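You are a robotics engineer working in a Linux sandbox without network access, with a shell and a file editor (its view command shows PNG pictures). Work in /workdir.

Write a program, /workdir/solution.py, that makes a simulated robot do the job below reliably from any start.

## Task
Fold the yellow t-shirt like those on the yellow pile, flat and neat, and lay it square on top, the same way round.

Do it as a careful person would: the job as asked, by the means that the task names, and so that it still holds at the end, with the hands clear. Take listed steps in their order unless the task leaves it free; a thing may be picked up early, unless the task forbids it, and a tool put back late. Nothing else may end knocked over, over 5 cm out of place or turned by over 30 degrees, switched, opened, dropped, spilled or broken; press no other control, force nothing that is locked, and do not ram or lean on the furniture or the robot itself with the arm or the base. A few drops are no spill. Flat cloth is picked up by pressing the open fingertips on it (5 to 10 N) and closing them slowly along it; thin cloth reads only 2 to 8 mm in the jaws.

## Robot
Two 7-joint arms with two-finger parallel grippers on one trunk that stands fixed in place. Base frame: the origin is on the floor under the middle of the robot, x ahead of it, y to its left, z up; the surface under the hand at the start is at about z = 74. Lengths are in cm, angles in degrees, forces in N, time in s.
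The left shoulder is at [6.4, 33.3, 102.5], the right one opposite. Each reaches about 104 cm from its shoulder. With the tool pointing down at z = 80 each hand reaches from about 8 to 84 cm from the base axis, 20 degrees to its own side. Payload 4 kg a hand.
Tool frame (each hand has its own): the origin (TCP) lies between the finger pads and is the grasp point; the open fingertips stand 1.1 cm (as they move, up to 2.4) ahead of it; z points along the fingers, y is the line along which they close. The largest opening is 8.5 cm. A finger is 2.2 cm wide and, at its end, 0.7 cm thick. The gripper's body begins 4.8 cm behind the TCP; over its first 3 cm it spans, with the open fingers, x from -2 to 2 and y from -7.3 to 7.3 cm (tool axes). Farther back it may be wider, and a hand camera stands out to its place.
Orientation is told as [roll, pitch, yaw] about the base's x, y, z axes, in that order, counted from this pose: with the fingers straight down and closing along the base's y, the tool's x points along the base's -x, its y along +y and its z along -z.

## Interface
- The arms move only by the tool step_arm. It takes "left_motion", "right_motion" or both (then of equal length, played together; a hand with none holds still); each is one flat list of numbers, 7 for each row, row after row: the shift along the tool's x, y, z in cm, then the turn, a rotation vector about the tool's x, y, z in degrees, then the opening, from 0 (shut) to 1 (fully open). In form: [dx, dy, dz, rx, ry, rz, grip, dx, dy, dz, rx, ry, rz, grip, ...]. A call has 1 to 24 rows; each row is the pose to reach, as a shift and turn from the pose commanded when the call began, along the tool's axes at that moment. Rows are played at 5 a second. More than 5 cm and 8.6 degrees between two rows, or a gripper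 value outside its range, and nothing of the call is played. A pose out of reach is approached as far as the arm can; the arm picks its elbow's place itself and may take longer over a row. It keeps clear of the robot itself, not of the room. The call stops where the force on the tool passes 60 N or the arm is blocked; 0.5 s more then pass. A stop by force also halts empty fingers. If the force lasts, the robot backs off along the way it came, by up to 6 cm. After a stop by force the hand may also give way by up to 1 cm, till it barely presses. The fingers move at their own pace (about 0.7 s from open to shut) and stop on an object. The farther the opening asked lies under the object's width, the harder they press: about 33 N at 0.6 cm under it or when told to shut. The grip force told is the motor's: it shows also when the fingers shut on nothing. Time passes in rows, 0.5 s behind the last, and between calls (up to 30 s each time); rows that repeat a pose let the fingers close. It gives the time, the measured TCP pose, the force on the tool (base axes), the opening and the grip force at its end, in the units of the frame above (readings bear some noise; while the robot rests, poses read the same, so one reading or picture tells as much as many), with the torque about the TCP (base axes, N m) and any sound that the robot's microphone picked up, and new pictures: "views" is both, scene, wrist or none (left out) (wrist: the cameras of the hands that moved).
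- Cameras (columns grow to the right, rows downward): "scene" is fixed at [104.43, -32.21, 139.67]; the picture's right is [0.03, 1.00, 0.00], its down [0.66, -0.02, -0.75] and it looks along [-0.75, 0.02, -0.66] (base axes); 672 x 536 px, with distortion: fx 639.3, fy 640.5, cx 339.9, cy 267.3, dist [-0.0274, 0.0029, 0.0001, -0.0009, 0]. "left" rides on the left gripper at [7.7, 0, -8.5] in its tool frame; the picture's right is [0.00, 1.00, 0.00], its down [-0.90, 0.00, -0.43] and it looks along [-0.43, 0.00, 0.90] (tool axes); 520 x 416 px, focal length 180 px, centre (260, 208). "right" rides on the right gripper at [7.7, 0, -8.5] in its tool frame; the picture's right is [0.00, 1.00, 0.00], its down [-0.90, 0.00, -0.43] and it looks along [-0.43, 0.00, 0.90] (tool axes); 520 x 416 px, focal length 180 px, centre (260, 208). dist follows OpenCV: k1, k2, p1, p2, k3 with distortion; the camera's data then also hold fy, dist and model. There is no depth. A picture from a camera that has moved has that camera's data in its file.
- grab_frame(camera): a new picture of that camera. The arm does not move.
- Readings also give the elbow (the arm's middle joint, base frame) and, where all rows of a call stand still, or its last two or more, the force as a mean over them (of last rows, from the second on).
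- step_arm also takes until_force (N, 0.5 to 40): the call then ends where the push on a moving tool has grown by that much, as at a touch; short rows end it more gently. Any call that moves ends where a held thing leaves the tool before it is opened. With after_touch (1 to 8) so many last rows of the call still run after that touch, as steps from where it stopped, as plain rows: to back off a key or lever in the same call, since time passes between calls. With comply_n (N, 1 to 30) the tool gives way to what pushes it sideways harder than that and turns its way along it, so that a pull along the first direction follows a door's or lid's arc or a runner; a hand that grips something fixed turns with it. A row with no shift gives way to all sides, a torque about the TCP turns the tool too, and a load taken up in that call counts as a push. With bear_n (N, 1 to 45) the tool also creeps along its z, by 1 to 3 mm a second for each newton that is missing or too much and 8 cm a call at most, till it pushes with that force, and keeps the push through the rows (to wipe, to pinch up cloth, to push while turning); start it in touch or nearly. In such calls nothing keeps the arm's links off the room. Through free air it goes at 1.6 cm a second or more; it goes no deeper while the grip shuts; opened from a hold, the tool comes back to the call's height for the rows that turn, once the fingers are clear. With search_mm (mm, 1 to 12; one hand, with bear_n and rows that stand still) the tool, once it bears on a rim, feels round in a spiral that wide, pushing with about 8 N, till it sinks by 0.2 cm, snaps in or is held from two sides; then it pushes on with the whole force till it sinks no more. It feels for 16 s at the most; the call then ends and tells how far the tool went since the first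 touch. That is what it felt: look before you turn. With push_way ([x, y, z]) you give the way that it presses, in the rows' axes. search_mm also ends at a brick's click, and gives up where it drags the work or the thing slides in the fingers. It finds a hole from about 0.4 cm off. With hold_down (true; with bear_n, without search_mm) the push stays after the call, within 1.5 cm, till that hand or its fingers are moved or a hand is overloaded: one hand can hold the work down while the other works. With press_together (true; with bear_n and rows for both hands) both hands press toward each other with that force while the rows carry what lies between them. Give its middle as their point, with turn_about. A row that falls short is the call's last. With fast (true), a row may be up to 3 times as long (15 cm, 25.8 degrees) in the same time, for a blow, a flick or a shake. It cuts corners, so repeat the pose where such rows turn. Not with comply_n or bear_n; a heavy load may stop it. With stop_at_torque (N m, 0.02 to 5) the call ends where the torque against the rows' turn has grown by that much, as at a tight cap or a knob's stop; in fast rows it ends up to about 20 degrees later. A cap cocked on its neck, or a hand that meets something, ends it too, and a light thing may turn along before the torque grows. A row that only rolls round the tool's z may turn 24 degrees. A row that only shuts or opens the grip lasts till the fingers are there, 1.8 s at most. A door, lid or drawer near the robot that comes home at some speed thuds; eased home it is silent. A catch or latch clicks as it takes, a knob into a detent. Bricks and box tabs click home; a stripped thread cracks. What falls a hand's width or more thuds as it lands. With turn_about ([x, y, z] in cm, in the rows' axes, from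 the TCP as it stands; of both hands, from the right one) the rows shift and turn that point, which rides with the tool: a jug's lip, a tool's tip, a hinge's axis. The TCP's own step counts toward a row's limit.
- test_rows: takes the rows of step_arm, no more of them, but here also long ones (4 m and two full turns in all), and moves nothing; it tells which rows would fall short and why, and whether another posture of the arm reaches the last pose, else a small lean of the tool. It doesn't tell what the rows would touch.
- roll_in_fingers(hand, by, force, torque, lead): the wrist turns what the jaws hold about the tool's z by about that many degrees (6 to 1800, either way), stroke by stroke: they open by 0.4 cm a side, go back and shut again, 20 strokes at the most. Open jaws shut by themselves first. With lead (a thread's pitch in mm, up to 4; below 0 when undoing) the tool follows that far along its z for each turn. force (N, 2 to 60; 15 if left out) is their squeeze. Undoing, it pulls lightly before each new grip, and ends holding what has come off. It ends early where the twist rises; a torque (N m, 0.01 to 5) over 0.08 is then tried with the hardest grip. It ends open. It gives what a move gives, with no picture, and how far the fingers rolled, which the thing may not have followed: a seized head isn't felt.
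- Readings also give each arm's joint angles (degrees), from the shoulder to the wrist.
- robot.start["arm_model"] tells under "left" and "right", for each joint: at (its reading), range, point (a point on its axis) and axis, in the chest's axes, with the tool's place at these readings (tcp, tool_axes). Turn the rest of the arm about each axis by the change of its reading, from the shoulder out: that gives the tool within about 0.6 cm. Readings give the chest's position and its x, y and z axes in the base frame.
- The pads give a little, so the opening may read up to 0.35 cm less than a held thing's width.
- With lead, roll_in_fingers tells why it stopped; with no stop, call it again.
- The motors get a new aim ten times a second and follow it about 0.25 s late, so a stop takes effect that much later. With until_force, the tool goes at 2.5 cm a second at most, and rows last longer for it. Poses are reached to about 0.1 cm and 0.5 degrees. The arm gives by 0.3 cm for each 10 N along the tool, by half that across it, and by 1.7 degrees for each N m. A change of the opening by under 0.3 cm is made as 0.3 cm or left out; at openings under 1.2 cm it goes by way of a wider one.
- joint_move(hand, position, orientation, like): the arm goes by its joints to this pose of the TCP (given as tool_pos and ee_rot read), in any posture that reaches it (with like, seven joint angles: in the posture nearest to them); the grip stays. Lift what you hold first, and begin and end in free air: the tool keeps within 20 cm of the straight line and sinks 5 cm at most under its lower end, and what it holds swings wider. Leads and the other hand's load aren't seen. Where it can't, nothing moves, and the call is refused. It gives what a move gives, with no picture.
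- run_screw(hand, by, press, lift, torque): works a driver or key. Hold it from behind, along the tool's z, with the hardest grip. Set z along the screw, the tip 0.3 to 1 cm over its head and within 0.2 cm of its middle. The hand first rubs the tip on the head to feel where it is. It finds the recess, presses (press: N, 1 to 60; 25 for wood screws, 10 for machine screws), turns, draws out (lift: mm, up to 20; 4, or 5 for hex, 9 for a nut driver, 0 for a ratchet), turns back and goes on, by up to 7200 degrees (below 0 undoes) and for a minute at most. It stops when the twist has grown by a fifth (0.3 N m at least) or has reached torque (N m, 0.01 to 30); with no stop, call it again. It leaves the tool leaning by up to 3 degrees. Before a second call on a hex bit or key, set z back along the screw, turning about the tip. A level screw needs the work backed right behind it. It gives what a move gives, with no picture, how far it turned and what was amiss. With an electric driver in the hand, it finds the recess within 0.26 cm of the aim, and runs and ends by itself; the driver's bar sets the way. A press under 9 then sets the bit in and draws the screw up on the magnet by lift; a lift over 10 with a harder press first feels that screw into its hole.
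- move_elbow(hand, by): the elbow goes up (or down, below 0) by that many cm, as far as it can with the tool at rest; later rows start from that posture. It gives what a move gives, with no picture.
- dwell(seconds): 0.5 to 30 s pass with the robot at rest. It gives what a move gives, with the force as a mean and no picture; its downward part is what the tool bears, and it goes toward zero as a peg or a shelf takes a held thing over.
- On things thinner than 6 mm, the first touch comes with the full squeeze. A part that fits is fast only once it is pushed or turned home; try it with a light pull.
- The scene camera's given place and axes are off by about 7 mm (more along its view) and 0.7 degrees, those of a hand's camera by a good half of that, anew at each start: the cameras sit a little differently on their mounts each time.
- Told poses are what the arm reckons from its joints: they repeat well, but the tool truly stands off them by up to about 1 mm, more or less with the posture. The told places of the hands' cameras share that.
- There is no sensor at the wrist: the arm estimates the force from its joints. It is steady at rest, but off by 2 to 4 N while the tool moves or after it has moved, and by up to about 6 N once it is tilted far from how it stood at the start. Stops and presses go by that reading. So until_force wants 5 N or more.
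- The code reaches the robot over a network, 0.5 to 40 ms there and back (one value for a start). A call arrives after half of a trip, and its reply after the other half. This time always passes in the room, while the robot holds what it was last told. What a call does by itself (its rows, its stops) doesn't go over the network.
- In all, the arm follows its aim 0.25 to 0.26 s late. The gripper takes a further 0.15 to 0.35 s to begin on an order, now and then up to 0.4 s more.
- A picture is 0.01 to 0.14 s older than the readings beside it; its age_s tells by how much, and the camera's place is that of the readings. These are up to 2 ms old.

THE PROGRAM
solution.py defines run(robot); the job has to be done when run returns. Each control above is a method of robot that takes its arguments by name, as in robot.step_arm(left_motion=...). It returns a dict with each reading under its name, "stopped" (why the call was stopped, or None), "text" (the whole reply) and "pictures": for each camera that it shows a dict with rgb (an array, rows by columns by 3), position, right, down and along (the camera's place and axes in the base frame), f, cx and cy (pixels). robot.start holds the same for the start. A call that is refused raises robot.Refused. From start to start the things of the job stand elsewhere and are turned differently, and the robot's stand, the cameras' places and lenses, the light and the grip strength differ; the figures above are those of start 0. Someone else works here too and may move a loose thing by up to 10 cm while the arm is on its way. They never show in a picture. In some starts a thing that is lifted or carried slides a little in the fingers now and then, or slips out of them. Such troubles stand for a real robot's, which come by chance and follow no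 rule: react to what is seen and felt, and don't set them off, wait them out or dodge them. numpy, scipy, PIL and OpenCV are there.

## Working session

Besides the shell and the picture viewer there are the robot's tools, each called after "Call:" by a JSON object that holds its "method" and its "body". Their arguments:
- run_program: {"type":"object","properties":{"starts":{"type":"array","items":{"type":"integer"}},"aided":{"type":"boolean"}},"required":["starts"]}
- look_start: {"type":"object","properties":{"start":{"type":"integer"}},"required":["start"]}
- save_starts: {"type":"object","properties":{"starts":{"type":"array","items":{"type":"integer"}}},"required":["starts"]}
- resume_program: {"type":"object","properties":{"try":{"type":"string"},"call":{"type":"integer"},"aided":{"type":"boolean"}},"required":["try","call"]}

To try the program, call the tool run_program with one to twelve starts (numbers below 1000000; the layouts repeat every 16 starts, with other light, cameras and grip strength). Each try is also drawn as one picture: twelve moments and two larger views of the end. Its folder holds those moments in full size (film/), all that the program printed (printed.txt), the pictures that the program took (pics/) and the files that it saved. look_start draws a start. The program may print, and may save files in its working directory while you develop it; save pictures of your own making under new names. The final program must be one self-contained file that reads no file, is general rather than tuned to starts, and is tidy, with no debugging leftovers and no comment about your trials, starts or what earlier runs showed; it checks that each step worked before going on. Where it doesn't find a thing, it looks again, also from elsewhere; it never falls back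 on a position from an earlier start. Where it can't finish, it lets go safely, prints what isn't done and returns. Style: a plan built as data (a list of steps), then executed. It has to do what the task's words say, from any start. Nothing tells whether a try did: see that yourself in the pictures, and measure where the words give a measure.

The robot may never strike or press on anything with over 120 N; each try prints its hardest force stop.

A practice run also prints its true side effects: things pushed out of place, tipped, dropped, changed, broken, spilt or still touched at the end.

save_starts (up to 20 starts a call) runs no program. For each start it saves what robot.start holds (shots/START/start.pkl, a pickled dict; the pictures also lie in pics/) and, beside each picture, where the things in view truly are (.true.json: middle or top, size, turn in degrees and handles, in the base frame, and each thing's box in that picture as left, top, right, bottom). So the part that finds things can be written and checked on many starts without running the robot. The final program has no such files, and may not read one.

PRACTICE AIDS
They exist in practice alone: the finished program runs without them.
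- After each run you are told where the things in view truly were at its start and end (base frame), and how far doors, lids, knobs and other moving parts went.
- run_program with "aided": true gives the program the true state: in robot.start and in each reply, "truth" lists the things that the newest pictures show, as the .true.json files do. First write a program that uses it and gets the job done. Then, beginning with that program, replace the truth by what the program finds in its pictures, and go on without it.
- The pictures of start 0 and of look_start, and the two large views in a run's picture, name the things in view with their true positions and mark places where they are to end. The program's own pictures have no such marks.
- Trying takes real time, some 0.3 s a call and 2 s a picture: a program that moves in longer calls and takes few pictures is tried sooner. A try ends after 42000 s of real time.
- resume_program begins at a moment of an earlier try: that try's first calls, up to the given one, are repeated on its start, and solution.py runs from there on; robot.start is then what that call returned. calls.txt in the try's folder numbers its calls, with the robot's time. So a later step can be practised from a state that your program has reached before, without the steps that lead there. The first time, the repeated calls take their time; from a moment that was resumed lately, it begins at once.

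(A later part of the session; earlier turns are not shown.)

```bash
cd /workdir; cat solution.py | sed -n 1,520p
```

```text
"""Folds the crumpled yellow t-shirt like those on the yellow pile and lays it on top.

The shirt is hung out, laid flat and face up, and folded in half with the hem's half underneath. It is then laid on the
pile so that its right side folds under, and its left side is folded under there. The pile is slid aside or into the
reach of both hands where that is needed, and is put back at the end. PLAN, at the foot of the file, lists the steps.
Lengths are in cm, angles in degrees, forces in N; heights are over the table.
"""
from collections.abc import Callable
from contextlib import suppress
from dataclasses import dataclass

import cv2
import numpy as np
from scipy.ndimage import map_coordinates
from scipy.optimize import least_squares
from scipy.spatial.transform import Rotation, Slerp
from scipy.stats import theilslopes

HANDS = ("left", "right")
TABLE_Z = 74.0
UP = np.array([0.0, 0.0, 1.0])


# ---------------------------------------------------------------- plane geometry

def unit(v):
    return v / (np.linalg.norm(v, axis=-1, keepdims=True) + 1e-9)


def way(degrees):
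    """Unit vector(s) in the table's plane."""
    return np.stack([np.cos(np.radians(degrees)), np.sin(np.radians(degrees))], -1)


def angle(v):
    return np.degrees(np.arctan2(v[..., 1], v[..., 0]))


def wrap(degrees):
    return (degrees + 180) % 360 - 180


def turned(v, degrees):
    return way(angle(v) + degrees)


def turn_between(first, second):
    return wrap(angle(second) - angle(first))


def left_of(v):
    return np.stack([-v[..., 1], v[..., 0]], -1)


def above(xy, height):
    """Point(s) at a height over the table."""
    xy = np.asarray(xy, float)
    return np.concatenate([xy, np.broadcast_to(TABLE_Z + height, xy.shape[:-1])[..., None]], -1)


def over(x):
    return np.maximum(x, 0)


def apart(a, b):
    return np.linalg.norm(a - b, axis=-1)


class Frame:
    """A garment's own axes on the table: y runs toward the collar, x to the right of that."""

    def __init__(self, origin, up):
        self.origin, self.up, self.right = origin, up, -left_of(up)

    def at(self, x, y):
        return self.origin + np.multiply.outer(x, self.right) + np.multiply.outer(y, self.up)

    def own(self, xy):
        return tuple(((xy - self.origin) * axis).sum(-1) for axis in (self.right, self.up))

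    def __getitem__(self, index):
        """One or some of a set of frames."""
        return Frame(self.origin[index], self.up[index])


class Setback(Exception):
    """A step did not work out; the text says how."""


# ---------------------------------------------------------------- the arms

SHOULDER = {"left": np.array([6.2, 33.1, 102.5]), "right": np.array([6.2, -33.1, 102.5])}
UPPER_ARM, FOREARM, HAND = 42.1, 31.4, 33.3     # the hand: from the wrist to the fingertips
TIP = 2.3                                       # nearly shut fingertips stand this far ahead of the TCP
FULL_OPEN = 8.5
FLIP = np.diag([-1.0, 1, -1])                   # the tool's axes where its orientation reads zero
FREE_AIR = TABLE_Z + 17                         # above all that stands on the table
CAMERA = np.array([7.7, 0.0, -8.5 - TIP])       # from the fingertips, in the tool's axes
BULK = np.array([[0, 0, -2, 1.8], [0, 3.5, -7, 2.5], [0, -3.5, -7, 2.5], [0, 0, -13, 5], [0, 0, -22, 5],
                 [0, 0, -33, 6], [7.5, 2, -12, 2.5], [7.5, -2, -12, 2.5], [-3.5, 0, -12, 3]])  # balls
RADII = np.r_[BULK[:, 3], [5.5] * 7]


def tool(heading, lean=0.0, roll=0.0):
    """Tool axes: the camera faces along the heading, the fingers lean that way and roll to the left."""
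    heading, lean, roll = (a[..., None] for a in np.broadcast_arrays(*map(np.radians, (heading, lean, roll))))
    ahead = np.concatenate([np.cos(heading), np.sin(heading), 0 * heading], -1)
    up = np.cos(roll) * UP + np.sin(roll) * np.cross(ahead, UP)
    sine, cosine = np.sin(lean), np.cos(lean)
    return np.stack([cosine * ahead + sine * up, np.cross(ahead, up), sine * ahead - cosine * up], -1)


def heading_of(axes):
    return angle(axes[:2, 1]) + 90


def between(first, second, share):
    return Slerp([0, 1], Rotation.from_matrix([first, second]))(share).as_matrix()


def sag(axes):
    """How far the lowest corner of nearly shut fingers lies under the middle of their tips."""
    return 1.1 * abs(axes[2, 0]) + 2.0 * abs(axes[2, 1])


def heel(axes):
    """From where a leaning finger meets the cloth to the middle of its tip."""
    return axes[:, 0] * (0.8, 0.8, 1.1) * np.clip(axes[2, 0] / 0.3, -1, 1)


def other(hand):
    return HANDS[hand == "left"]


def bearing(hand, point):
    return angle(np.asarray(point)[..., :2] - SHOULDER[hand][:2])


def arm_joints(hand, tip, fingers):
    """Wrist and (raised) elbow for fingertips at `tip` that point along `fingers`."""
    wrist = tip - HAND * fingers
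    line = wrist - SHOULDER[hand]
    far = np.linalg.norm(line, axis=-1, keepdims=True)
    out = line / far
    run = np.clip((far ** 2 + UPPER_ARM ** 2 - FOREARM ** 2) / (2 * far), -UPPER_ARM, UPPER_ARM)
    rise = np.sqrt(UPPER_ARM ** 2 - run ** 2)
    return wrist, SHOULDER[hand] + run * out + rise * unit(UP - out * out[..., 2:])


def upright_joints(hand, tip, axes):
    """About the joint angles with which the arm takes this pose, its elbow raised."""
    wrist, elbow = arm_joints(hand, tip, axes[:, 2])
    sense, own = -1 if hand == "left" else 1, bearing(hand, wrist)
    upper, fore, fingers = (np.degrees(np.arctan2(link[:2] @ way(own), link[2]))
                            for link in (elbow - SHOULDER[hand], wrist - elbow, axes[:, 2]))
    return wrap(np.array([sense * own, upper, 0, fore - upper, 0, fingers - fore, sense * (heading_of(axes) - own)]))


def elbow_out(hand, tip, fingers):
    """How far the elbow stands out from over the shoulder; near zero the arm is apt to turn over."""
    wrist, elbow = arm_joints(hand, tip, fingers)
    return ((elbow - SHOULDER[hand])[..., :2] * way(bearing(hand, wrist))).sum(-1)


def wrist_bend(hand, tip, fingers):
    wrist, elbow = arm_joints(hand, tip, fingers)
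    return np.degrees(np.arccos(np.clip((unit(wrist - elbow) * fingers).sum(-1), -1, 1)))


def strain(hand, tip, fingers):
    """Above zero where the arm cannot take this pose."""
    far = apart(tip - HAND * fingers, SHOULDER[hand])
    return np.max([far - 71.8, 26.5 - far, (wrist_bend(hand, tip, fingers) - 111) / 3], 0)


def within_reach(hand, tip):
    """The point, drawn in level toward the shoulder if the stretched arm does not come so far."""
    out = tip - SHOULDER[hand]
    share = min(1, np.sqrt(over(104 ** 2 - out[2] ** 2)) / np.linalg.norm(out[:2]))
    return SHOULDER[hand] + out * (share, share, 1)


def eased(hand, tip, axes):
    """The axes, tilted no more than the arm needs to hold the fingertips there."""
    if strain(hand, tip, axes[:, 2]) <= 0:
        return axes
    tilts = np.arange(-90, 100, 0.5)
    turns = Rotation.from_rotvec(np.outer(tilts, np.r_[way(bearing(hand, tip) - 90), 0]), degrees=True)
    best = np.argmin(1000 * over(strain(hand, tip, turns.apply(axes[:, 2]))) + np.abs(tilts))
    return turns[best].as_matrix() @ axes


def lean_table():
    leans = np.array(sorted(range(-20, 92, 2), key=abs))
    out, height = np.meshgrid(np.arange(0.5, 120), np.arange(0, 72, 2), indexing="ij")
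    tip = above(np.stack([out, 0 * out], -1) + SHOULDER["left"][:2], height)[:, :, None]
    fine = strain("left", tip, tool(0, leans)[..., 2]) <= -0.5
    return np.where(fine.any(-1), leans[fine.argmax(-1)], 180)


LEANS = lean_table()


def lean_needed(hand, xy, height):
    """Least lean with which the hand reaches these places; 180 where it cannot."""
    return LEANS[np.minimum(apart(xy, SHOULDER[hand][:2]), 119).astype(int), int(min(height, 70) / 2)]


def effort(hand, xy, height=0):
    """A cost for working at these places, which rises steeply toward the end of the reach."""
    lean = np.abs(lean_needed(hand, xy, height))
    if height > 8:
        return over(lean - 60) / 10 + 100 * (lean > 84)
    return (lean / 40) ** 2 + over(lean - 42 - height) / 2 + 100 * (lean > 54 + height)


def body(hand, tip, axes):
    """The centres of the balls (see RADII) that fill gripper and arm."""
    wrist, elbow = arm_joints(hand, tip, axes[..., 2])
    links = [wrist + share * (elbow - wrist) for share in (1 / 3, 2 / 3, 1)]
    links += [elbow + share * (SHOULDER[hand] - elbow) for share in (0.25, 0.5, 0.75, 1)]
    gripper = tip[..., None, :] + np.einsum("...ij,bj->...bi", axes, BULK[:, :3])
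    return np.concatenate([gripper, np.stack(links, -2)], -2)


def room_between(left, right):
    """The gap between two bodies."""
    square = (left ** 2).sum(-1)[..., None] + (right ** 2).sum(-1)[..., None, :] - 2 * left @ np.swapaxes(right, -1, -2)
    return (np.sqrt(over(square)) - RADII - RADII[:, None]).min((-1, -2))


def crowding(left_xy, right_xy, height=0):
    """A cost for the arms being in each other's way with their fingertips at these places."""
    bodies = [body(hand, above(xy, height), tool(bearing(hand, xy), np.minimum(lean_needed(hand, xy, height), 90)))
              for hand, xy in zip(HANDS, (left_xy, right_xy))]
    gap = room_between(*bodies)
    return (over(10 - gap) / 5) ** 2 + over(4 - gap)


# How a hand may stand on a point: the cost of a degree off the heading, the most lean, the most roll.
PINCHING, LOOSE, ALOFT = (1 / 25, 55, 0), (1 / 90, 55, 0), (1 / 60, 86, 75)
LAYING, STACKING = (1 / 20, 55, 30), (1 / 25, 65, 15)


def postures(hand, tip, headings, manner):
    """The best few ways (costs, axes) to stand on a point, near one of these headings."""
    twisting, most_lean, most_roll = manner
    own = bearing(hand, tip)
    heads = wrap(np.r_[np.arange(-120, 121, 10), np.array(headings) - own])
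    head, lean, roll = (a.ravel() for a in np.meshgrid(
        own + heads[np.abs(heads) < 130], np.arange(-24, most_lean, 2), np.arange(-most_roll, most_roll + 1, 15)))
    axes = tool(head, lean, roll)
    fingers = axes[..., 2]
    tilt = np.degrees(np.arccos(-fingers[:, 2]))
    stretch = np.maximum(strain(hand, tip, fingers), strain(hand, tip + 3 * UP, fingers))
    cost = (twisting * np.min([np.abs(wrap(head - h)) for h in headings], 0) + np.abs(head - own) / 300
            + over(np.abs(head - own) - 90) / 10 + tilt / 40 + over(tilt - most_lean + 15) / 6 + np.abs(roll) / (most_roll + 10)
            + 20 * over(stretch + 0.4) + over(28 - wrist_bend(hand, tip, fingers)) / 8 + over(8 - elbow_out(hand, tip, fingers)) / 4)
    order = np.argsort(cost)
    kinds = np.unique((head // 20 * 10000 + lean // 10 * 100 + roll // 15)[order], return_index=True)[1]
    best = order[np.sort(kinds)[:80 if most_roll else 30]]
    return cost[best], axes[best]


def view_pose(hand, xy, height):
    """A pose whose camera, at this height, has the place in the middle of what the fingers leave free."""
    head, leans = bearing(hand, xy), np.arange(-2, 70, 2)
    axes = tool(head, leans)
    tips = above(xy - np.outer(height * np.tan(np.radians(leans - 6)), way(head)), height) - axes @ CAMERA
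    best = np.argmin(100 * over(strain(hand, tips, axes[..., 2]) + 2) + 3 * over(7 - elbow_out(hand, tips, axes[..., 2]))
                     + np.abs(leans - 10))
    return tips[best], axes[best], FULL_OPEN


class Arms:
    """Moves the fingertips of one or both hands along straight legs."""

    def __init__(self, robot):
        self.robot = robot
        self.state = dict(robot.start)
        self.opening = {hand: min(self.width(hand), FULL_OPEN) for hand in HANDS}

    def call(self, control, **arguments):
        try:
            reply = getattr(self.robot, control)(**arguments)
        except self.robot.Refused as refusal:
            raise Setback(f"the robot refused a move ({refusal})") from None
        self.state.update(reply)
        return reply

    def axes(self, hand):
        turn = Rotation.from_euler("xyz", self.state[hand + "_ee_rot"], degrees=True)
        return turn.as_matrix() @ FLIP

    def tip(self, hand):
        return np.array(self.state[hand + "_tool_pos"], float) + TIP * self.axes(hand)[:, 2]

    def span(self):
        return apart(self.tip("left")[:2], self.tip("right")[:2])

    def body(self, hand):
        return body(hand, self.tip(hand), self.axes(hand))

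    def width(self, hand):
        return self.state[hand + "_width"]

    def push(self, hand):
        return self.state[hand + "_force"][2]

    def stances(self, tips, headings, manner, near=None):
        """Tool axes for each of these hands on its point, with room between the arms, and like those in `near`."""
        options = {hand: postures(hand, tip, headings[hand], manner) for hand, tip in tips.items()}
        bodies = [body(hand, tips[hand], options[hand][1]) if hand in tips else self.body(hand)[None] for hand in HANDS]
        costs = [options[hand][0] if hand in tips else np.zeros(1) for hand in HANDS]
        if near:
            costs = [cost + Rotation.from_matrix(near[hand].T @ options[hand][1]).magnitude() ** 2 for hand, cost in zip(HANDS, costs)]
        gap = room_between(bodies[0][:, None], bodies[1][None])
        cost = costs[0][:, None] + costs[1] + over(9 - gap) / 2 + 2 * over(4 - gap)
        best = dict(zip(HANDS, np.unravel_index(np.argmin(cost), cost.shape)))
        return {hand: options[hand][1][best[hand]] for hand in tips}

    def rows(self, legs, fast=False):
        """Cuts legs into rows. A leg maps a hand to (fingertips, axes, opening), None keeping a part;
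        it may also name its least number of "rows" and its longest "step"."""
        hands = [hand for hand in HANDS if any(hand in leg for leg in legs)]
        now = {hand: (self.tip(hand), self.axes(hand), self.opening[hand]) for hand in hands}
        rows = {hand: [] for hand in hands}
        shares = np.linspace(0, 1, 21)
        for leg in legs:
            need, moves = np.full(20, leg.get("rows", 1) / 20.01), {}
            for hand in hands:
                start = now[hand]
                goal = [old if new is None else new for new, old in zip((*leg.get(hand, ()), None, None, None), start)]
                goal[0] = within_reach(hand, goal[0])
                turns = Rotation.from_matrix([start[1]] + [
                    eased(hand, start[0] + s * (goal[0] - start[0]), axes)
                    for s, axes in zip(shares[1:], between(start[1], goal[1], shares[1:]))])
                step = apart(goal[0], start[0]) / 20 / leg.get("step", 13.5 if fast else 4.5)
                swing = np.degrees((turns[1:] * turns[:-1].inv()).magnitude()) / (24 if fast else 8)
                need = np.maximum(need, np.maximum(step, swing))
                moves[hand] = start, goal, Slerp(shares, turns)
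                now[hand] = goal[0], turns[-1].as_matrix(), goal[2]
            total = np.r_[0, np.cumsum(need)]
            for s in np.interp(np.linspace(0, total[-1], int(np.ceil(total[-1])) + 1)[1:], total, shares):
                for hand, (start, goal, turns) in moves.items():
                    rows[hand].append((start[0] + s * (goal[0] - start[0]), turns(s).as_matrix(),
                                       start[2] + s * (goal[2] - start[2])))
        return rows

    def clearance(self, rows):
        """The least gap between the arms along these rows."""
        return room_between(*(body(hand, *(np.array([row[i] for row in rows[hand]]) for i in (0, 1)))
                              if hand in rows else self.body(hand) for hand in HANDS)).min()

    def play(self, rows, **options):
        """Plays rows; tells whether a touch that was asked for ended them."""
        for first in range(0, len(next(iter(rows.values()))), 24):
            goals = {}
            for hand, path in rows.items():
                here, axes, flat = np.array(self.state[hand + "_tool_pos"]), self.axes(hand), []
                for goals[hand], aim, self.opening[hand] in path[first:first + 24]:
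                    flat += [*(axes.T @ (goals[hand] - TIP * aim[:, 2] - here)),
                             *Rotation.from_matrix(axes.T @ aim).as_rotvec(degrees=True),
                             np.clip(self.opening[hand] / FULL_OPEN, 0, 1)]
                options[hand + "_motion"] = [float(x) for x in flat]
            stopped = self.call("step_arm", **options)["stopped"]
            if stopped and "until_force" in options:
                return True
            if stopped:
                raise Setback(stopped)
            if any(apart(goal, self.tip(hand)) > 2.5 for hand, goal in goals.items()):
                raise Setback("an arm fell short")
        return False

    def go(self, *legs, **options):
        return self.play(self.rows(legs, options.get("fast")), **options)

    def swing(self, hand, tip, axes):
        """Goes to a pose in free air by the joints, into the posture with the elbow raised, if the robot can."""
        turn = Rotation.from_matrix(axes @ FLIP).as_euler("xyz", degrees=True)
        with suppress(self.robot.Refused):
            self.state.update(self.robot.joint_move(hand=hand, position=(tip - TIP * axes[:, 2]).tolist(), orientation=turn.tolist(),
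                                                    like=upright_joints(hand, tip, axes).tolist()))

    def straighten(self, hands, most=30):
        """Raises again an elbow that has drifted aside, and turns back a wrist that has turned over."""
        for hand in hands:
            joints = self.state[hand + "_joint angles"]
            if self.tip(hand)[2] > FREE_AIR - 1 and (abs(joints[2]) > most or abs(joints[4]) > most + 45 or joints[5] < 0):
                self.swing(hand, self.tip(hand), self.axes(hand))

    def travel(self, goals):
        """Takes empty hands up and quickly through free air, one after the other or by a detour where they would meet."""
        first = {hand: (self.tip(hand) + UP * min(FREE_AIR - self.tip(hand)[2], 12), None, goal[2])
                 for hand, goal in goals.items() if self.tip(hand)[2] < FREE_AIR - 3}
        awkward = [hand for hand, (tip, axes, _) in goals.items()
                   if self.state[hand + "_joint angles"][1] < 7 or elbow_out(hand, tip, axes[:, 2]) < 5]
        if awkward:
            leaving = {hand: goal for hand, goal in goals.items() if hand not in awkward and goal[0][2] > FREE_AIR}
            if first or leaving:
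                self.go(first, leaving, fast=True)
            for hand in awkward:
                tip, axes, _ = goals[hand]
                self.swing(hand, tip + over(FREE_AIR - tip[2]) * UP, axes)
            first = {}
        goals = {hand: goal for hand, goal in goals.items()
                 if apart(goal[0], self.tip(hand)) + abs(goal[2] - self.opening[hand]) > 0.6 or hand not in awkward}
        if len(goals) > 1:
            orders = [[goals]] + [[{hand: goals[hand]} for hand in hands] for hands in (HANDS, HANDS[::-1])]
        else:
            orders = [legs for hand, (tip, *rest) in goals.items() for legs in (
                [goals], [{hand: (above(tip[:2] - 20 * way(bearing(hand, tip)), max(tip[2], FREE_AIR) - TABLE_Z), *rest)}, goals])]
        options = []
        for order in orders:
            options.append(self.rows([first] * bool(first) + order, True))
            if self.clearance(options[-1]) > 5:
                break
        if options:
            self.play(max(options, key=lambda rows: min(self.clearance(rows), 5)), fast=True)
        self.straighten(goals)

    def unwinding(self, hand, goal):
        """A pose on the way to the goal that unwinds the wrist's last joint."""
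        model = self.robot.start["arm_model"][hand]
        sense = np.sign(np.dot(model["axis"][6], model["tool_axes"][2]))
        roll = -0.6 * sense * self.state[hand + "_joint angles"][6]
        return (self.tip(hand) + goal[0]) / 2, self.axes(hand) @ Rotation.from_euler("z", roll, degrees=True).as_matrix()


# ---------------------------------------------------------------- pictures

def project(shot, points):
    """Pixels of points in a picture; far outside it for those that cannot be in it."""
    d = np.asarray(points, float) - np.array(shot["position"])
    depth = d @ shot["along"]
    depth = np.where(depth > 1, depth, np.nan)
    x, y = d @ shot["right"] / depth, d @ shot["down"] / depth
    if "dist" in shot:
        k1, k2, p1, p2, k3 = shot["dist"]
        r = x * x + y * y
        k = np.where(r < 1, 1 + k1 * r + k2 * r ** 2 + k3 * r ** 3, np.nan)
        x, y = x * k + 2 * p1 * x * y + p2 * (r + 2 * x * x), y * k + p1 * (r + 2 * y * y) + 2 * p2 * x * y
    pixels = np.stack([shot["f"] * x + shot["cx"], shot.get("fy", shot["f"]) * y + shot["cy"]], -1)
    return np.nan_to_num(pixels, nan=-99.0).clip(-9999, 9999).astype(np.float32)


def in_picture(shot, points):
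    pixels = project(shot, points)
    return ((pixels >= 0) & (pixels < shot["rgb"].shape[1::-1])).all(-1)


def sample(shot, points, image):
    pixels = project(shot, points)
    return cv2.remap(image, pixels[..., 0], pixels[..., 1], cv2.INTER_LINEAR)


def sample_mask(shot, points, mask):
    return sample(shot, points, mask.astype(np.uint8) * 255) > 127


TINTS = np.array([(-0.19, -0.16), (0.2, -0.84)])    # logarithms of red and blue over green: the table, the shirts
CASTS = np.linspace(-0.35, 0.35, 71)


class Balance:
    """Learns a camera's colour cast from the table and the shirts in its pictures, and takes it out."""

    def __init__(self):
        self.votes = np.zeros((len(TINTS), len(CASTS), len(CASTS)))

    def __call__(self, shot):
        rgb = cv2.GaussianBlur(shot["rgb"].astype(np.float32), (0, 0), 0.7) + 0.01
        tints = np.log(rgb[..., ::2] / rgb[..., 1:2])[(rgb[..., 1] > 50) & (rgb.max(-1) < 250)]
        for votes, tint in zip(self.votes, TINTS):
            votes += cv2.GaussianBlur(np.histogram2d(*(tints - tint).T, len(CASTS), [(-0.355, 0.355)] * 2)[0], (0, 0), 3)
        score = np.log(self.votes + 1).sum(0) - (CASTS ** 2 + CASTS[:, None] ** 2) / 0.05
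        red, blue = CASTS[list(np.unravel_index(score.argmax(), score.shape))]
        r, g, b = (rgb / np.exp([red, 0, blue]).astype(np.float32)).transpose(2, 0, 1)
        return {**shot, "planes": (np.where(rgb[..., 0] > 250, np.maximum(r, 1.2 * g), r), g, b)}   # bright yellow clips its red


def is_table(shot):
    r, g, b = shot["planes"]
    tint = (g - r) / (g + 1)
    green = (g > 1.01 * b) & (b > 0.88 * r)
    sure = green & (tint > 0.08) & (g > 60)
    if not sure.any():
        return sure
    return green & (tint > 0.45 * np.median(tint[sure])) & (g > 0.55 * np.median(g[sure]))


def is_dyed(shot):
    """Pixels of the shirts' strong yellow; in dim light the print's brown passes too."""
    r, g, b = shot["planes"]
    return opened((r > 0.97 * g) & (r - b > 0.45 * r) & (r > 30), 1)


def is_print(shot):
    r, g, b = shot["planes"]
    dyed, redness, depth = is_dyed(shot), (r - g) / (np.abs(r - b) + 1), (r - b) / (r + 1)
    if not dyed.any():
        return dyed
    return opened(grown(dyed, 20) & (depth > 0.64 * np.median(depth[dyed])) & (redness > np.percentile(redness[dyed], 30) + 0.13), 1)


def is_cloth(shot):
    """Dyed pixels with their blurred rim and the pale spot inside the print."""
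    r, g, b = shot["planes"]
    brown = is_print(shot)
    dyed = is_dyed(shot) | brown
    return dyed | grown(dyed, 1) & (r - b > 0.3 * r) | grown(brown, 12) & (r > g) & (r - b > 0.1 * r) & (r > 110)


def disc(radius):
    return cv2.getStructuringElement(cv2.MORPH_ELLIPSE, (2 * radius + 1, 2 * radius + 1))


def opened(mask, radius):
    return cv2.morphologyEx(mask.astype(np.uint8), cv2.MORPH_OPEN, disc(radius)) > 0
```

```bash
cd /workdir; sed -n 520,900p solution.py
```

```text
def grown(mask, radius):
    return cv2.dilate(mask.astype(np.uint8), disc(radius)) > 0


def outline(mask):
    """Cells (row, column) round the largest patch of a mask."""
    return max(cv2.findContours(mask.astype(np.uint8), cv2.RETR_EXTERNAL, cv2.CHAIN_APPROX_NONE)[0],
               key=cv2.contourArea)[:, 0, ::-1]


def filled(cells, shape):
    return cv2.fillPoly(np.zeros(shape, np.uint8), [np.ascontiguousarray(cells[:, ::-1], np.int32)], 1) > 0


def largest(mask):
    """The largest patch, with its holes filled."""
    return filled(outline(mask), mask.shape) if mask.any() else mask


def hull(mask):
    return filled(cv2.convexHull(np.argwhere(mask).astype(np.int32))[:, 0], mask.shape)


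class Grid:
    """Square cells on the table's plane, from the corner `low` to the corner `high`."""

    def __init__(self, low, high, cell):
        self.low, self.cell = np.array(low, float), cell
        self.xy = np.stack(np.meshgrid(*(np.arange(a, b, cell) for a, b in zip(low, high)), indexing="ij"), -1)

    def read(self, values, xy):
        cells = np.moveaxis((xy - self.low) / self.cell, -1, 0)
        return map_coordinates(values, cells.reshape(2, -1), float, 1, "nearest").reshape(cells.shape[1:])

    def depth(self, mask):
        """Distance to the mask's edge: positive inside it, negative outside."""
        inside, outside = (cv2.distanceTransform(m.astype(np.uint8), cv2.DIST_L2, 5) for m in (mask, ~mask))
        return (inside - outside + 0.5 - mask) * self.cell


ROOM = Grid((0, -150), (160, 110), 0.5)


def table_seen(shots):
    return opened(np.any([sample_mask(s, above(ROOM.xy, 0), is_table(s)) for s in shots], 0), 2)


def front_edge(top):
    """The table's near edge: the direction into the table, and its distance from the base."""
    rim = ROOM.xy[tuple(outline(top).T)]
    best = (0,)
    for into in way(np.arange(-80, 80, 0.5)):
        far = rim @ into
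        near = np.percentile(far, 3) + 0.5
        best = max(best, ((np.abs(far - near) < 0.8).sum(), into, near), key=lambda b: b[0])
    return best[1:]


# ---------------------------------------------------------------- garments seen from above

BODY, LENGTH, NECK = 16.0, 44.2, 5.3            # the shirt: half its width, its length, half its collar
PRINT, EARS = 26.3, 31.1                        # from the hem to the print's middle and to its top
SEAM = way(np.arange(-170, -9, 4)) * (5.9, 6.6) + (0, 43)   # round the collar's front
PATTERN = Grid((-40, -18), (40, 62), 0.5)
HALF_SHIRT = np.array([(BODY, 0), (BODY, 27), (20.5, 26), (24.5, 33.5), (13, 40), (NECK, LENGTH), (2.5, LENGTH - 1.2)])
SILHOUETTE = PATTERN.depth(filled((np.r_[HALF_SHIRT, HALF_SHIRT[::-1] * (-1, 1)] - PATTERN.low) / PATTERN.cell, PATTERN.xy.shape[:2]))


def both_sides(*strokes):
    """Points along strokes (start, end, count) and along their mirror images, as x and y."""
    half = np.concatenate([np.linspace(*stroke) for stroke in strokes])
    return np.concatenate([half, half * (-1, 1)]).T


def flat_shape():
    """The outline of the spread shirt, without its sleeves."""
    return both_sides(((1, 0), (13, 0), 3), ((BODY, 3), (BODY, 13), 3), ((BODY, 17), (BODY, 23), 4),
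                      ((13, 40), (NECK, LENGTH - 0.4), 4), ((3, LENGTH - 1.2), (1, LENGTH - 1.4), 2))


def folded_shape(width, length):
    """The outline of the shirt with its sides folded in, from the collar down to this length."""
    return both_sides(((1, 0), (width / 2 - 2, 0), 4), ((width / 2, 2), (width / 2, length - 4), 8),
                      ((7.5, length - 1.7), (NECK - 0.5, length - 0.2), 3), ((3, length - 0.9), (1, length - 1.1), 2))


class View:
    """The cloth round a place as a picture shows it, mapped onto the level at which it lies.
    What has less than the share `dimmest` of its usual brightness is not taken for it."""

    def __init__(self, shot, centre, height, radius, allowed, dimmest=0.0):
        self.grid = Grid(centre - radius, centre + radius, 0.25)
        level = above(self.grid.xy, height)
        allowed, self.brown = allowed(level), sample_mask(shot, level, is_print(shot))
        dyed, green = sample_mask(shot, level, is_dyed(shot)) & ~self.brown & allowed, sample(shot, level, shot["planes"][1])
        yellow = largest(opened(dyed & (green > dimmest * np.median(green[dyed])), 1)) if dyed.any() else dyed
        if self.area(yellow) < 15:
            raise Setback("no cloth is in view")
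        self.mask = largest(opened(sample_mask(shot, level, is_cloth(shot)) & allowed & grown(hull(yellow), 3), 1))
        self.print = largest(opened(self.brown & self.mask, 2))
        self.print = hull(self.print) if self.print.any() else self.print
        self.light = np.log(green + 5)
        self.depth = cv2.GaussianBlur(self.grid.depth(self.mask), (0, 0), 1.2)
        self.points, self.rim = self.grid.xy[self.mask], self.grid.xy[tuple(outline(self.mask).T)]
        self.centre = self.points.mean(0)
        self.face_up = self.area(self.print) > 15
        self.emblem = self.grid.xy[self.print].mean(0) if self.face_up else self.centre

    def area(self, mask):
        return mask.sum() * self.grid.cell ** 2

    def fit(self, shape, frame, size=(), most=np.inf):
        """The frame and size with which a shape lies on the cloth's edge, and how far the cloth passes its points."""
        def misfit(values):
            return np.minimum(self.grid.read(self.depth, Frame(values[:2], way(values[2])).at(*shape(*values[3:]))), most)

        found = least_squares(misfit, [*frame.origin, angle(frame.up), *size], loss="soft_l1", f_scale=0.5, max_nfev=40)
        return Frame(found.x[:2], way(found.x[2])), found.x[3:], found.fun

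    def fit_spread(self, expected):
        """Frame and misfits of a shirt that lies more or less open, turned any way; its collar is expected that way."""
        window, best = Grid((-34, -34), (35, 35), 1).xy, (-np.inf,)
        for up in way(np.arange(0, 360, 7.5)):
            x, y = Frame(-up * LENGTH / 2, up).own(window)
            weights = (np.clip(PATTERN.read(SILHOUETTE, np.stack([x, y], -1)), -4, 2) / 2,
                       3 * np.clip(7 - np.hypot(x, y - PRINT), 0, 4) / 4, 12 * np.clip(4 - np.hypot(x, y - PRINT + 3), 0, 3) / 3)
            score = sum(cv2.filter2D(mask[::4, ::4].astype(np.float32), -1, weight, borderType=cv2.BORDER_CONSTANT)
                        for mask, weight in zip((self.mask, self.print, self.print & ~self.brown), weights)) + 15 * up @ expected
            middle = self.grid.xy[::4, ::4].reshape(-1, 2)[score.argmax()]
            best = max(best, (score.max(), Frame(middle - up * LENGTH / 2, up)), key=lambda b: b[0])
        frame, _, misfit = self.fit(flat_shape, best[1], most=3)
        return frame, misfit

    def fit_folded(self):
        """Frame, size and a measure of misfit of a folded shirt that shows its print."""
        if not self.face_up:
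            raise Setback("no folded shirt shows its print")
        fits = []
        for up in way(np.arange(0, 360, 45)):
            frame, size, misfit = self.fit(folded_shape, Frame(self.emblem - 5 * up, up), (0.6 * 2 * BODY, LENGTH / 2))
            fits.append((frame, size, np.abs(misfit).mean() + apart(frame.at(0, 5), self.emblem) / 5))
        return min(fits, key=lambda fit: fit[2])

    def shading(self, frame, width, low, high):
        """How much lighter or darker than their surroundings the points in a patch of plain cloth are."""
        x, y = frame.own(self.grid.xy)
        plain = ((self.depth > 1.2) & ~grown(self.print, 5)).astype(np.float32)
        fine, broad = (cv2.GaussianBlur(self.light * plain, (0, 0), s) / (cv2.GaussianBlur(plain, (0, 0), s) + 1e-6)
                       for s in (2, 8))
        patch = (plain > 0) & (np.abs(x) < width / 2) & (y > low) & (y < high)
        return np.abs(fine - broad)[patch] if patch.any() else np.ones(1)

    def collar(self, frame):
        """How far to the right of the frame's axis the collar's dark seam has its middle."""
        dark = cv2.GaussianBlur(self.light, (0, 0), 2.4) - self.light
        shifts = Grid((-4, -2.5), (4.1, 2.1), 0.25).xy.reshape(-1, 2)
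        seams = frame.at(*np.moveaxis(shifts[:, None] + SEAM, -1, 0))
        return shifts[np.argmax(self.grid.read(dark, seams).clip(-0.05, 0.08).mean(1) - np.abs(shifts[:, 0]) / 1000), 0]

    def grip(self, scores):
        """The point of the rim that scores best, and the direction from there into the cloth."""
        point = self.rim[np.argmax(scores)]
        return point, unit(self.points[apart(self.points, point) < 4].mean(0) - point)

    def sharpness(self):
        """For each point of the rim, how little cloth lies round it."""
        share = cv2.filter2D(self.mask.astype(np.float32), -1, disc(12) / disc(12).sum())
        return 1 - self.grid.read(share, self.rim)

    def extent(self, xy, direction):
        """How far the cloth reaches from a point along a direction."""
        across, along = Frame(xy, direction).own(self.rim)
        near = np.abs(across) < max(0.5, np.abs(across).min() + 0.2)
        return along[near].max()


# ---------------------------------------------------------------- the table and what stands on it

CORNERS = np.array([(-1, -1), (1, -1), (1, 1), (-1, 1)])
HELD = 0.08                                     # the least opening that means cloth in the jaws
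ROUNDING = np.array([0.45, 0.6])                # rounded edges make a pile look this much smaller on each side
PARKED = 2.0                                    # how near to its goal the pile is pushed
FACE = (16, -10, 6)                             # the patch between a folded shirt's collar and its fold: width, from, to
CURVING = 1.4                                   # the most degrees that it is turned in a centimetre's push


class Bench(Arms):
    """Looks at the table, and keeps track of its free room and of the pile."""

    def __init__(self, robot):
        super().__init__(robot)
        self.balance = {hand: Balance() for hand in HANDS}
        self.shots = [self.balance[hand](robot.start["pictures"][hand]) for hand in HANDS]
        self.into = self.edge = self.inside = self.room = None
        self.pile = self.home = self.half = self.top = None
        self.crease = None                      # shading that marks a wrinkle in this light
        self.overlap = np.zeros(2)              # how far a shirt laid on the pile shifts the middle of its outline
        self.misses = 0

    def picture(self, hand):
        return self.balance[hand](self.call("grab_frame", camera=hand)["pictures"][hand])

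    def aside(self):
        """A shift of the viewpoint that changes with every fruitless look."""
        return way(137 * self.misses) * min(6 * self.misses, 14)

    def rest_pose(self, hand):
        heading = angle(self.into) + (20 if hand == "left" else -15)
        return above(SHOULDER[hand][:2] + 52 * way(heading), 32), tool(heading, 12), FULL_OPEN

    def look(self, place, height, hand="right"):
        """A hand's picture from over a place; the other hand, if it is empty, keeps out of it."""
        goals, idle = {hand: view_pose(hand, place, height)}, other(hand)
        if self.opening[idle] > 0 and apart(self.tip(idle), self.rest_pose(idle)[0]) > 3:
            goals[idle] = self.rest_pose(idle)
        self.travel(goals)
        return self.picture(hand)

    def map_table(self):
        green = table_seen(self.shots)
        cloth = np.any([sample_mask(shot, above(ROOM.xy, 0), is_cloth(shot)) for shot in self.shots], 0)
        self.inside = np.minimum(ROOM.depth(hull(largest(green))), ROOM.xy @ self.into - self.edge)
        self.room = ROOM.depth(~opened((self.inside > 1.5) & ~green & ~grown(cloth, 4), 3))

    def survey(self):
        seen = table_seen(self.shots[:2])
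        if seen.sum() * ROOM.cell ** 2 < 300:
            self.go({hand: view_pose(hand, SHOULDER[hand][:2] + (50, 0) + self.aside(), 55) for hand in HANDS})
            self.shots[:2] = [self.picture(hand) for hand in HANDS]
            raise Setback("the table is not in view")
        self.into, near = front_edge(largest(seen))
        self.edge = near + 1.2                  # the table's green front face makes its edge look nearer
        goals = {}
        for hand, x, y, height in (("left", -18, 25, 46), ("right", -20, 29, 54)):
            foot = SHOULDER[hand][:2] + self.into * (self.edge - SHOULDER[hand][:2] @ self.into)
            goals[hand] = view_pose(hand, Frame(foot, self.into).at(x, y) + self.aside(), height)
        self.go({hand: self.unwinding(hand, goals[hand]) for hand in HANDS}, goals, fast=True)
        self.shots += [self.picture(hand) for hand in HANDS]
        self.straighten(HANDS)
        self.map_table()

    def back_off(self, shift):
        with suppress(Setback):                 # losing touch may end this move early
            self.go({"right": (self.tip("right") + shift,), "rows": 2})

    def pile_gap(self, xy, pile=None):
        """Distance from the pile, whose shirts do not lie quite flush."""
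        x, y = (pile or self.pile).own(xy)
        return np.maximum(np.abs(x) - self.half[0] - 0.5, np.abs(y - 0.8) - self.half[1] - 0.8)

    def free(self, xy):
        return np.minimum(ROOM.read(self.room, xy), self.pile_gap(xy))

    def shirt_view(self, shot, place, radius=42, height=0.4):
        """The cloth on the table, without the pile."""
        eye = np.array(shot["position"])

        def allowed(level):
            sights = [eye + (level - eye) * (TABLE_Z + z - eye[2]) / (level[..., 2:] - eye[2])
                      for z in np.linspace(0, self.top, 4)]
            return (ROOM.read(self.inside, level[..., :2]) > -2) & (self.pile_gap(np.array(sights)[..., :2]) > 0.5).all(0)

        return View(shot, place, height, radius, allowed)

    def pile_view(self, shot, place, height):
        return View(shot, place, height, 22, lambda level: apart(level[..., :2], place) < 21, dimmest=0.5)

    def find_pile(self):
        """Knows the pile by its print and outline, and feels how high it is."""
        fits, level = [], 5
        for shot in self.shots[-2:]:
            brown = sample_mask(shot, above(ROOM.xy, level), is_print(shot)) & (self.inside > 0)
            count, patches = cv2.connectedComponents(opened(brown, 2).astype(np.uint8))
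            for patch in range(1, count):
                with suppress(Setback):
                    fits.append(self.pile_view(shot, ROOM.xy[patches == patch].mean(0), level).fit_folded())
        frame, size, misfit = min(fits, key=lambda fit: fit[2], default=(None, None, np.inf))
        if misfit > 2.5:
            self.misses += 1
            raise Setback("no pile is in view")
        middle = frame.at(0, size[1] / 2)
        self.travel({"right": (above(middle, 17), tool(bearing("right", middle)), 3), "left": self.rest_pose("left")})
        self.go({"right": (above(middle, 11),)})
        touched = self.go({"right": (above(middle, 1),), "step": 0.5}, until_force=6)
        self.top = self.tip("right")[2] - TABLE_Z
        self.go({"right": (self.tip("right") + 5 * UP,)})
        if not touched or self.top > 10:
            raise Setback("the pile's top was not felt")
        self.half = None
        shot = self.measure_pile(Frame(middle, frame.up))
        self.home = self.pile
        self.crease = max(np.percentile(self.pile_view(shot, self.pile.origin, self.top - 0.3).shading(self.pile, *FACE), 83), 0.045)

    def wrinkles(self, view, frame, *patch):
        """The share of a patch that is more shaded than the pile's smooth top."""
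        return (view.shading(frame, *patch) > self.crease).mean()

    def measure_pile(self, expected):
        """Finds the pile's middle and axes near the expected ones; the first time, also its size."""
        for attempt in range(3):
            place = expected.origin + 5 * attempt * way(120 * attempt)
            shot = self.look(place, self.top + 34 + 5 * attempt)
            with suppress(Setback):
                view = self.pile_view(shot, place, self.top - 1)
                if self.half is None:
                    frame, size, misfit = view.fit_folded()
                else:
                    size = 2 * (self.half - ROUNDING)
                    frame, _, misfit = view.fit(lambda: folded_shape(*size), Frame(expected.at(0, -self.half[1]), expected.up), most=4)
                    misfit = np.median(np.abs(misfit))
                if misfit < 1.5:
                    self.half = size / 2 + ROUNDING
                    self.pile = Frame(frame.at(*((0, size[1] / 2 + 0.1) - self.overlap)), frame.up)
                    return shot
        raise Setback("the pile is not where it was expected")

    def pushing_points(self, start, end, shares):
        """Where the pushed face is touched, and its inward normal, at shares of the pile's arc from one frame to another."""
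        stroke, turn = end.origin - start.origin, turn_between(start.up, end.up)
        sides = np.array([start.right, start.up, -start.right, -start.up])
        side = np.argmax(turned(sides, turn / 2) @ stroke)
        ahead, course = turned(sides[side], turn * shares), turned(stroke, turn * (shares - 0.5))
        middle = start.origin + np.outer(shares, stroke) - np.outer(np.radians(turn) * shares * (1 - shares) / 2, left_of(stroke))
        lever = np.radians(turn) * (self.half @ self.half) / 3 / np.linalg.norm(stroke)
        return middle - course * self.half[side % 2] / (course[0] @ ahead[0]) - lever * left_of(ahead), ahead

    def first_stroke(self, goal, room):
        """Where the first push is to end: it runs along one of the pile's axes, aslant and curved only as far as
        friction allows. Of two pushes, the roomier order is taken."""
        def cost(start, end):
            if apart(start.origin, end.origin) < PARKED:
                return 0
            (touch,), (ahead,) = self.pushing_points(start, end, np.zeros(1))
            fingers, corners = touch - 3.3 * ahead, end.at(*(CORNERS * self.half).T)
            return (5 + over(11 - ROOM.read(room, fingers)) ** 2 / 8 + over(27 - apart(fingers, SHOULDER["right"][:2])) ** 2 / 8
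                    + (over(2 - ROOM.read(room, corners)) ** 2 + over(-4 - ROOM.read(self.inside, corners)) ** 2).sum())

        pile, turn = self.pile, turn_between(self.pile.up, goal.up)
        midway = Frame(pile.origin, turned(pile.up, turn / 2))
        x, y = midway.own(goal.origin)
        strokes = np.array([(np.clip(x, -abs(y) / 5, abs(y) / 5), y), (x, np.clip(y, -abs(x) / 5, abs(x) / 5))])
        stops = [Frame(midway.at(*stroke), turned(pile.up, np.clip(turn, -CURVING * far, CURVING * far)))
                 for stroke, far in zip(strokes, apart(strokes, 0)) if far >= min(3, apart(strokes, 0).max())]
        return min(stops, key=lambda stop: cost(pile, stop) + cost(stop, goal) + abs(turn_between(stop.up, goal.up)) / 10)

    @staticmethod
    def pushing_pose(place, ahead, backward):
        """Both fingertips stand at the lowest shirt; close to the shoulder the hand rolls aside, and one pushes."""
        choices = tool(angle(ahead), 10, np.array(sorted(range(-40, 41, 5), key=abs)))
        axes = choices[np.argmin(over(strain("right", above(place, 1.3), choices[..., 2]) + 0.3))]
        if backward or abs(axes[2, 1]) < 0.2:
            return above(place, 1.2), tool(angle(-ahead)) if backward else axes, 5.5
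        return above(place + 1.6 * np.sign(axes[2, 1]) * axes[:2, 1], 0.5 + sag(axes)), axes, 2.5

    def push_pile(self, end):
        """Slides the pile with the fingertips on its lowest shirt."""
        touches, aheads = self.pushing_points(self.pile, end, np.linspace(0, 1, 5))
        backward = np.abs(wrap(angle(aheads) - bearing("right", touches))).max() > 125
        for gap in (3.3, 5.8):
            tip, axes, opening = self.pushing_pose(touches[0] - gap * aheads[0], aheads[0], backward)
            self.travel({"right": (above(tip[:2], self.top + 13), axes, opening)})
            self.go({"right": (above(tip[:2], self.top + 3), axes)})
            self.go({"right": (tip, axes), "step": 0.5}, until_force=8)
            raised = self.tip("right")[2] - tip[2]
            if raised < 0.7:
                break
        else:
            raise Setback("there is no room for the fingers beside the pile")
        poses = [self.pushing_pose(touch - 0.8 * ahead, ahead, backward) for touch, ahead in zip(touches, aheads)]
        blocked = self.go(*[{"right": (tip + raised * UP, *rest), "step": 0.5} for tip, *rest in poses], until_force=20)
        reached = self.tip("right")
        self.back_off(np.r_[-2 * aheads[-1], 1])
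        self.measure_pile(Frame(end.origin + (reached - poses[-1][0])[:2], self.pile.up if blocked else end.up))
        if blocked:
            raise Setback("the pile does not slide")

    def move_pile(self, goal, shirt=None, near=PARKED):
        """Slides the pile into a frame, keeping clear of the shirt in a view."""
        room = self.room if shirt is None else np.minimum(self.room, 4 - shirt.grid.read(shirt.depth, ROOM.xy))
```

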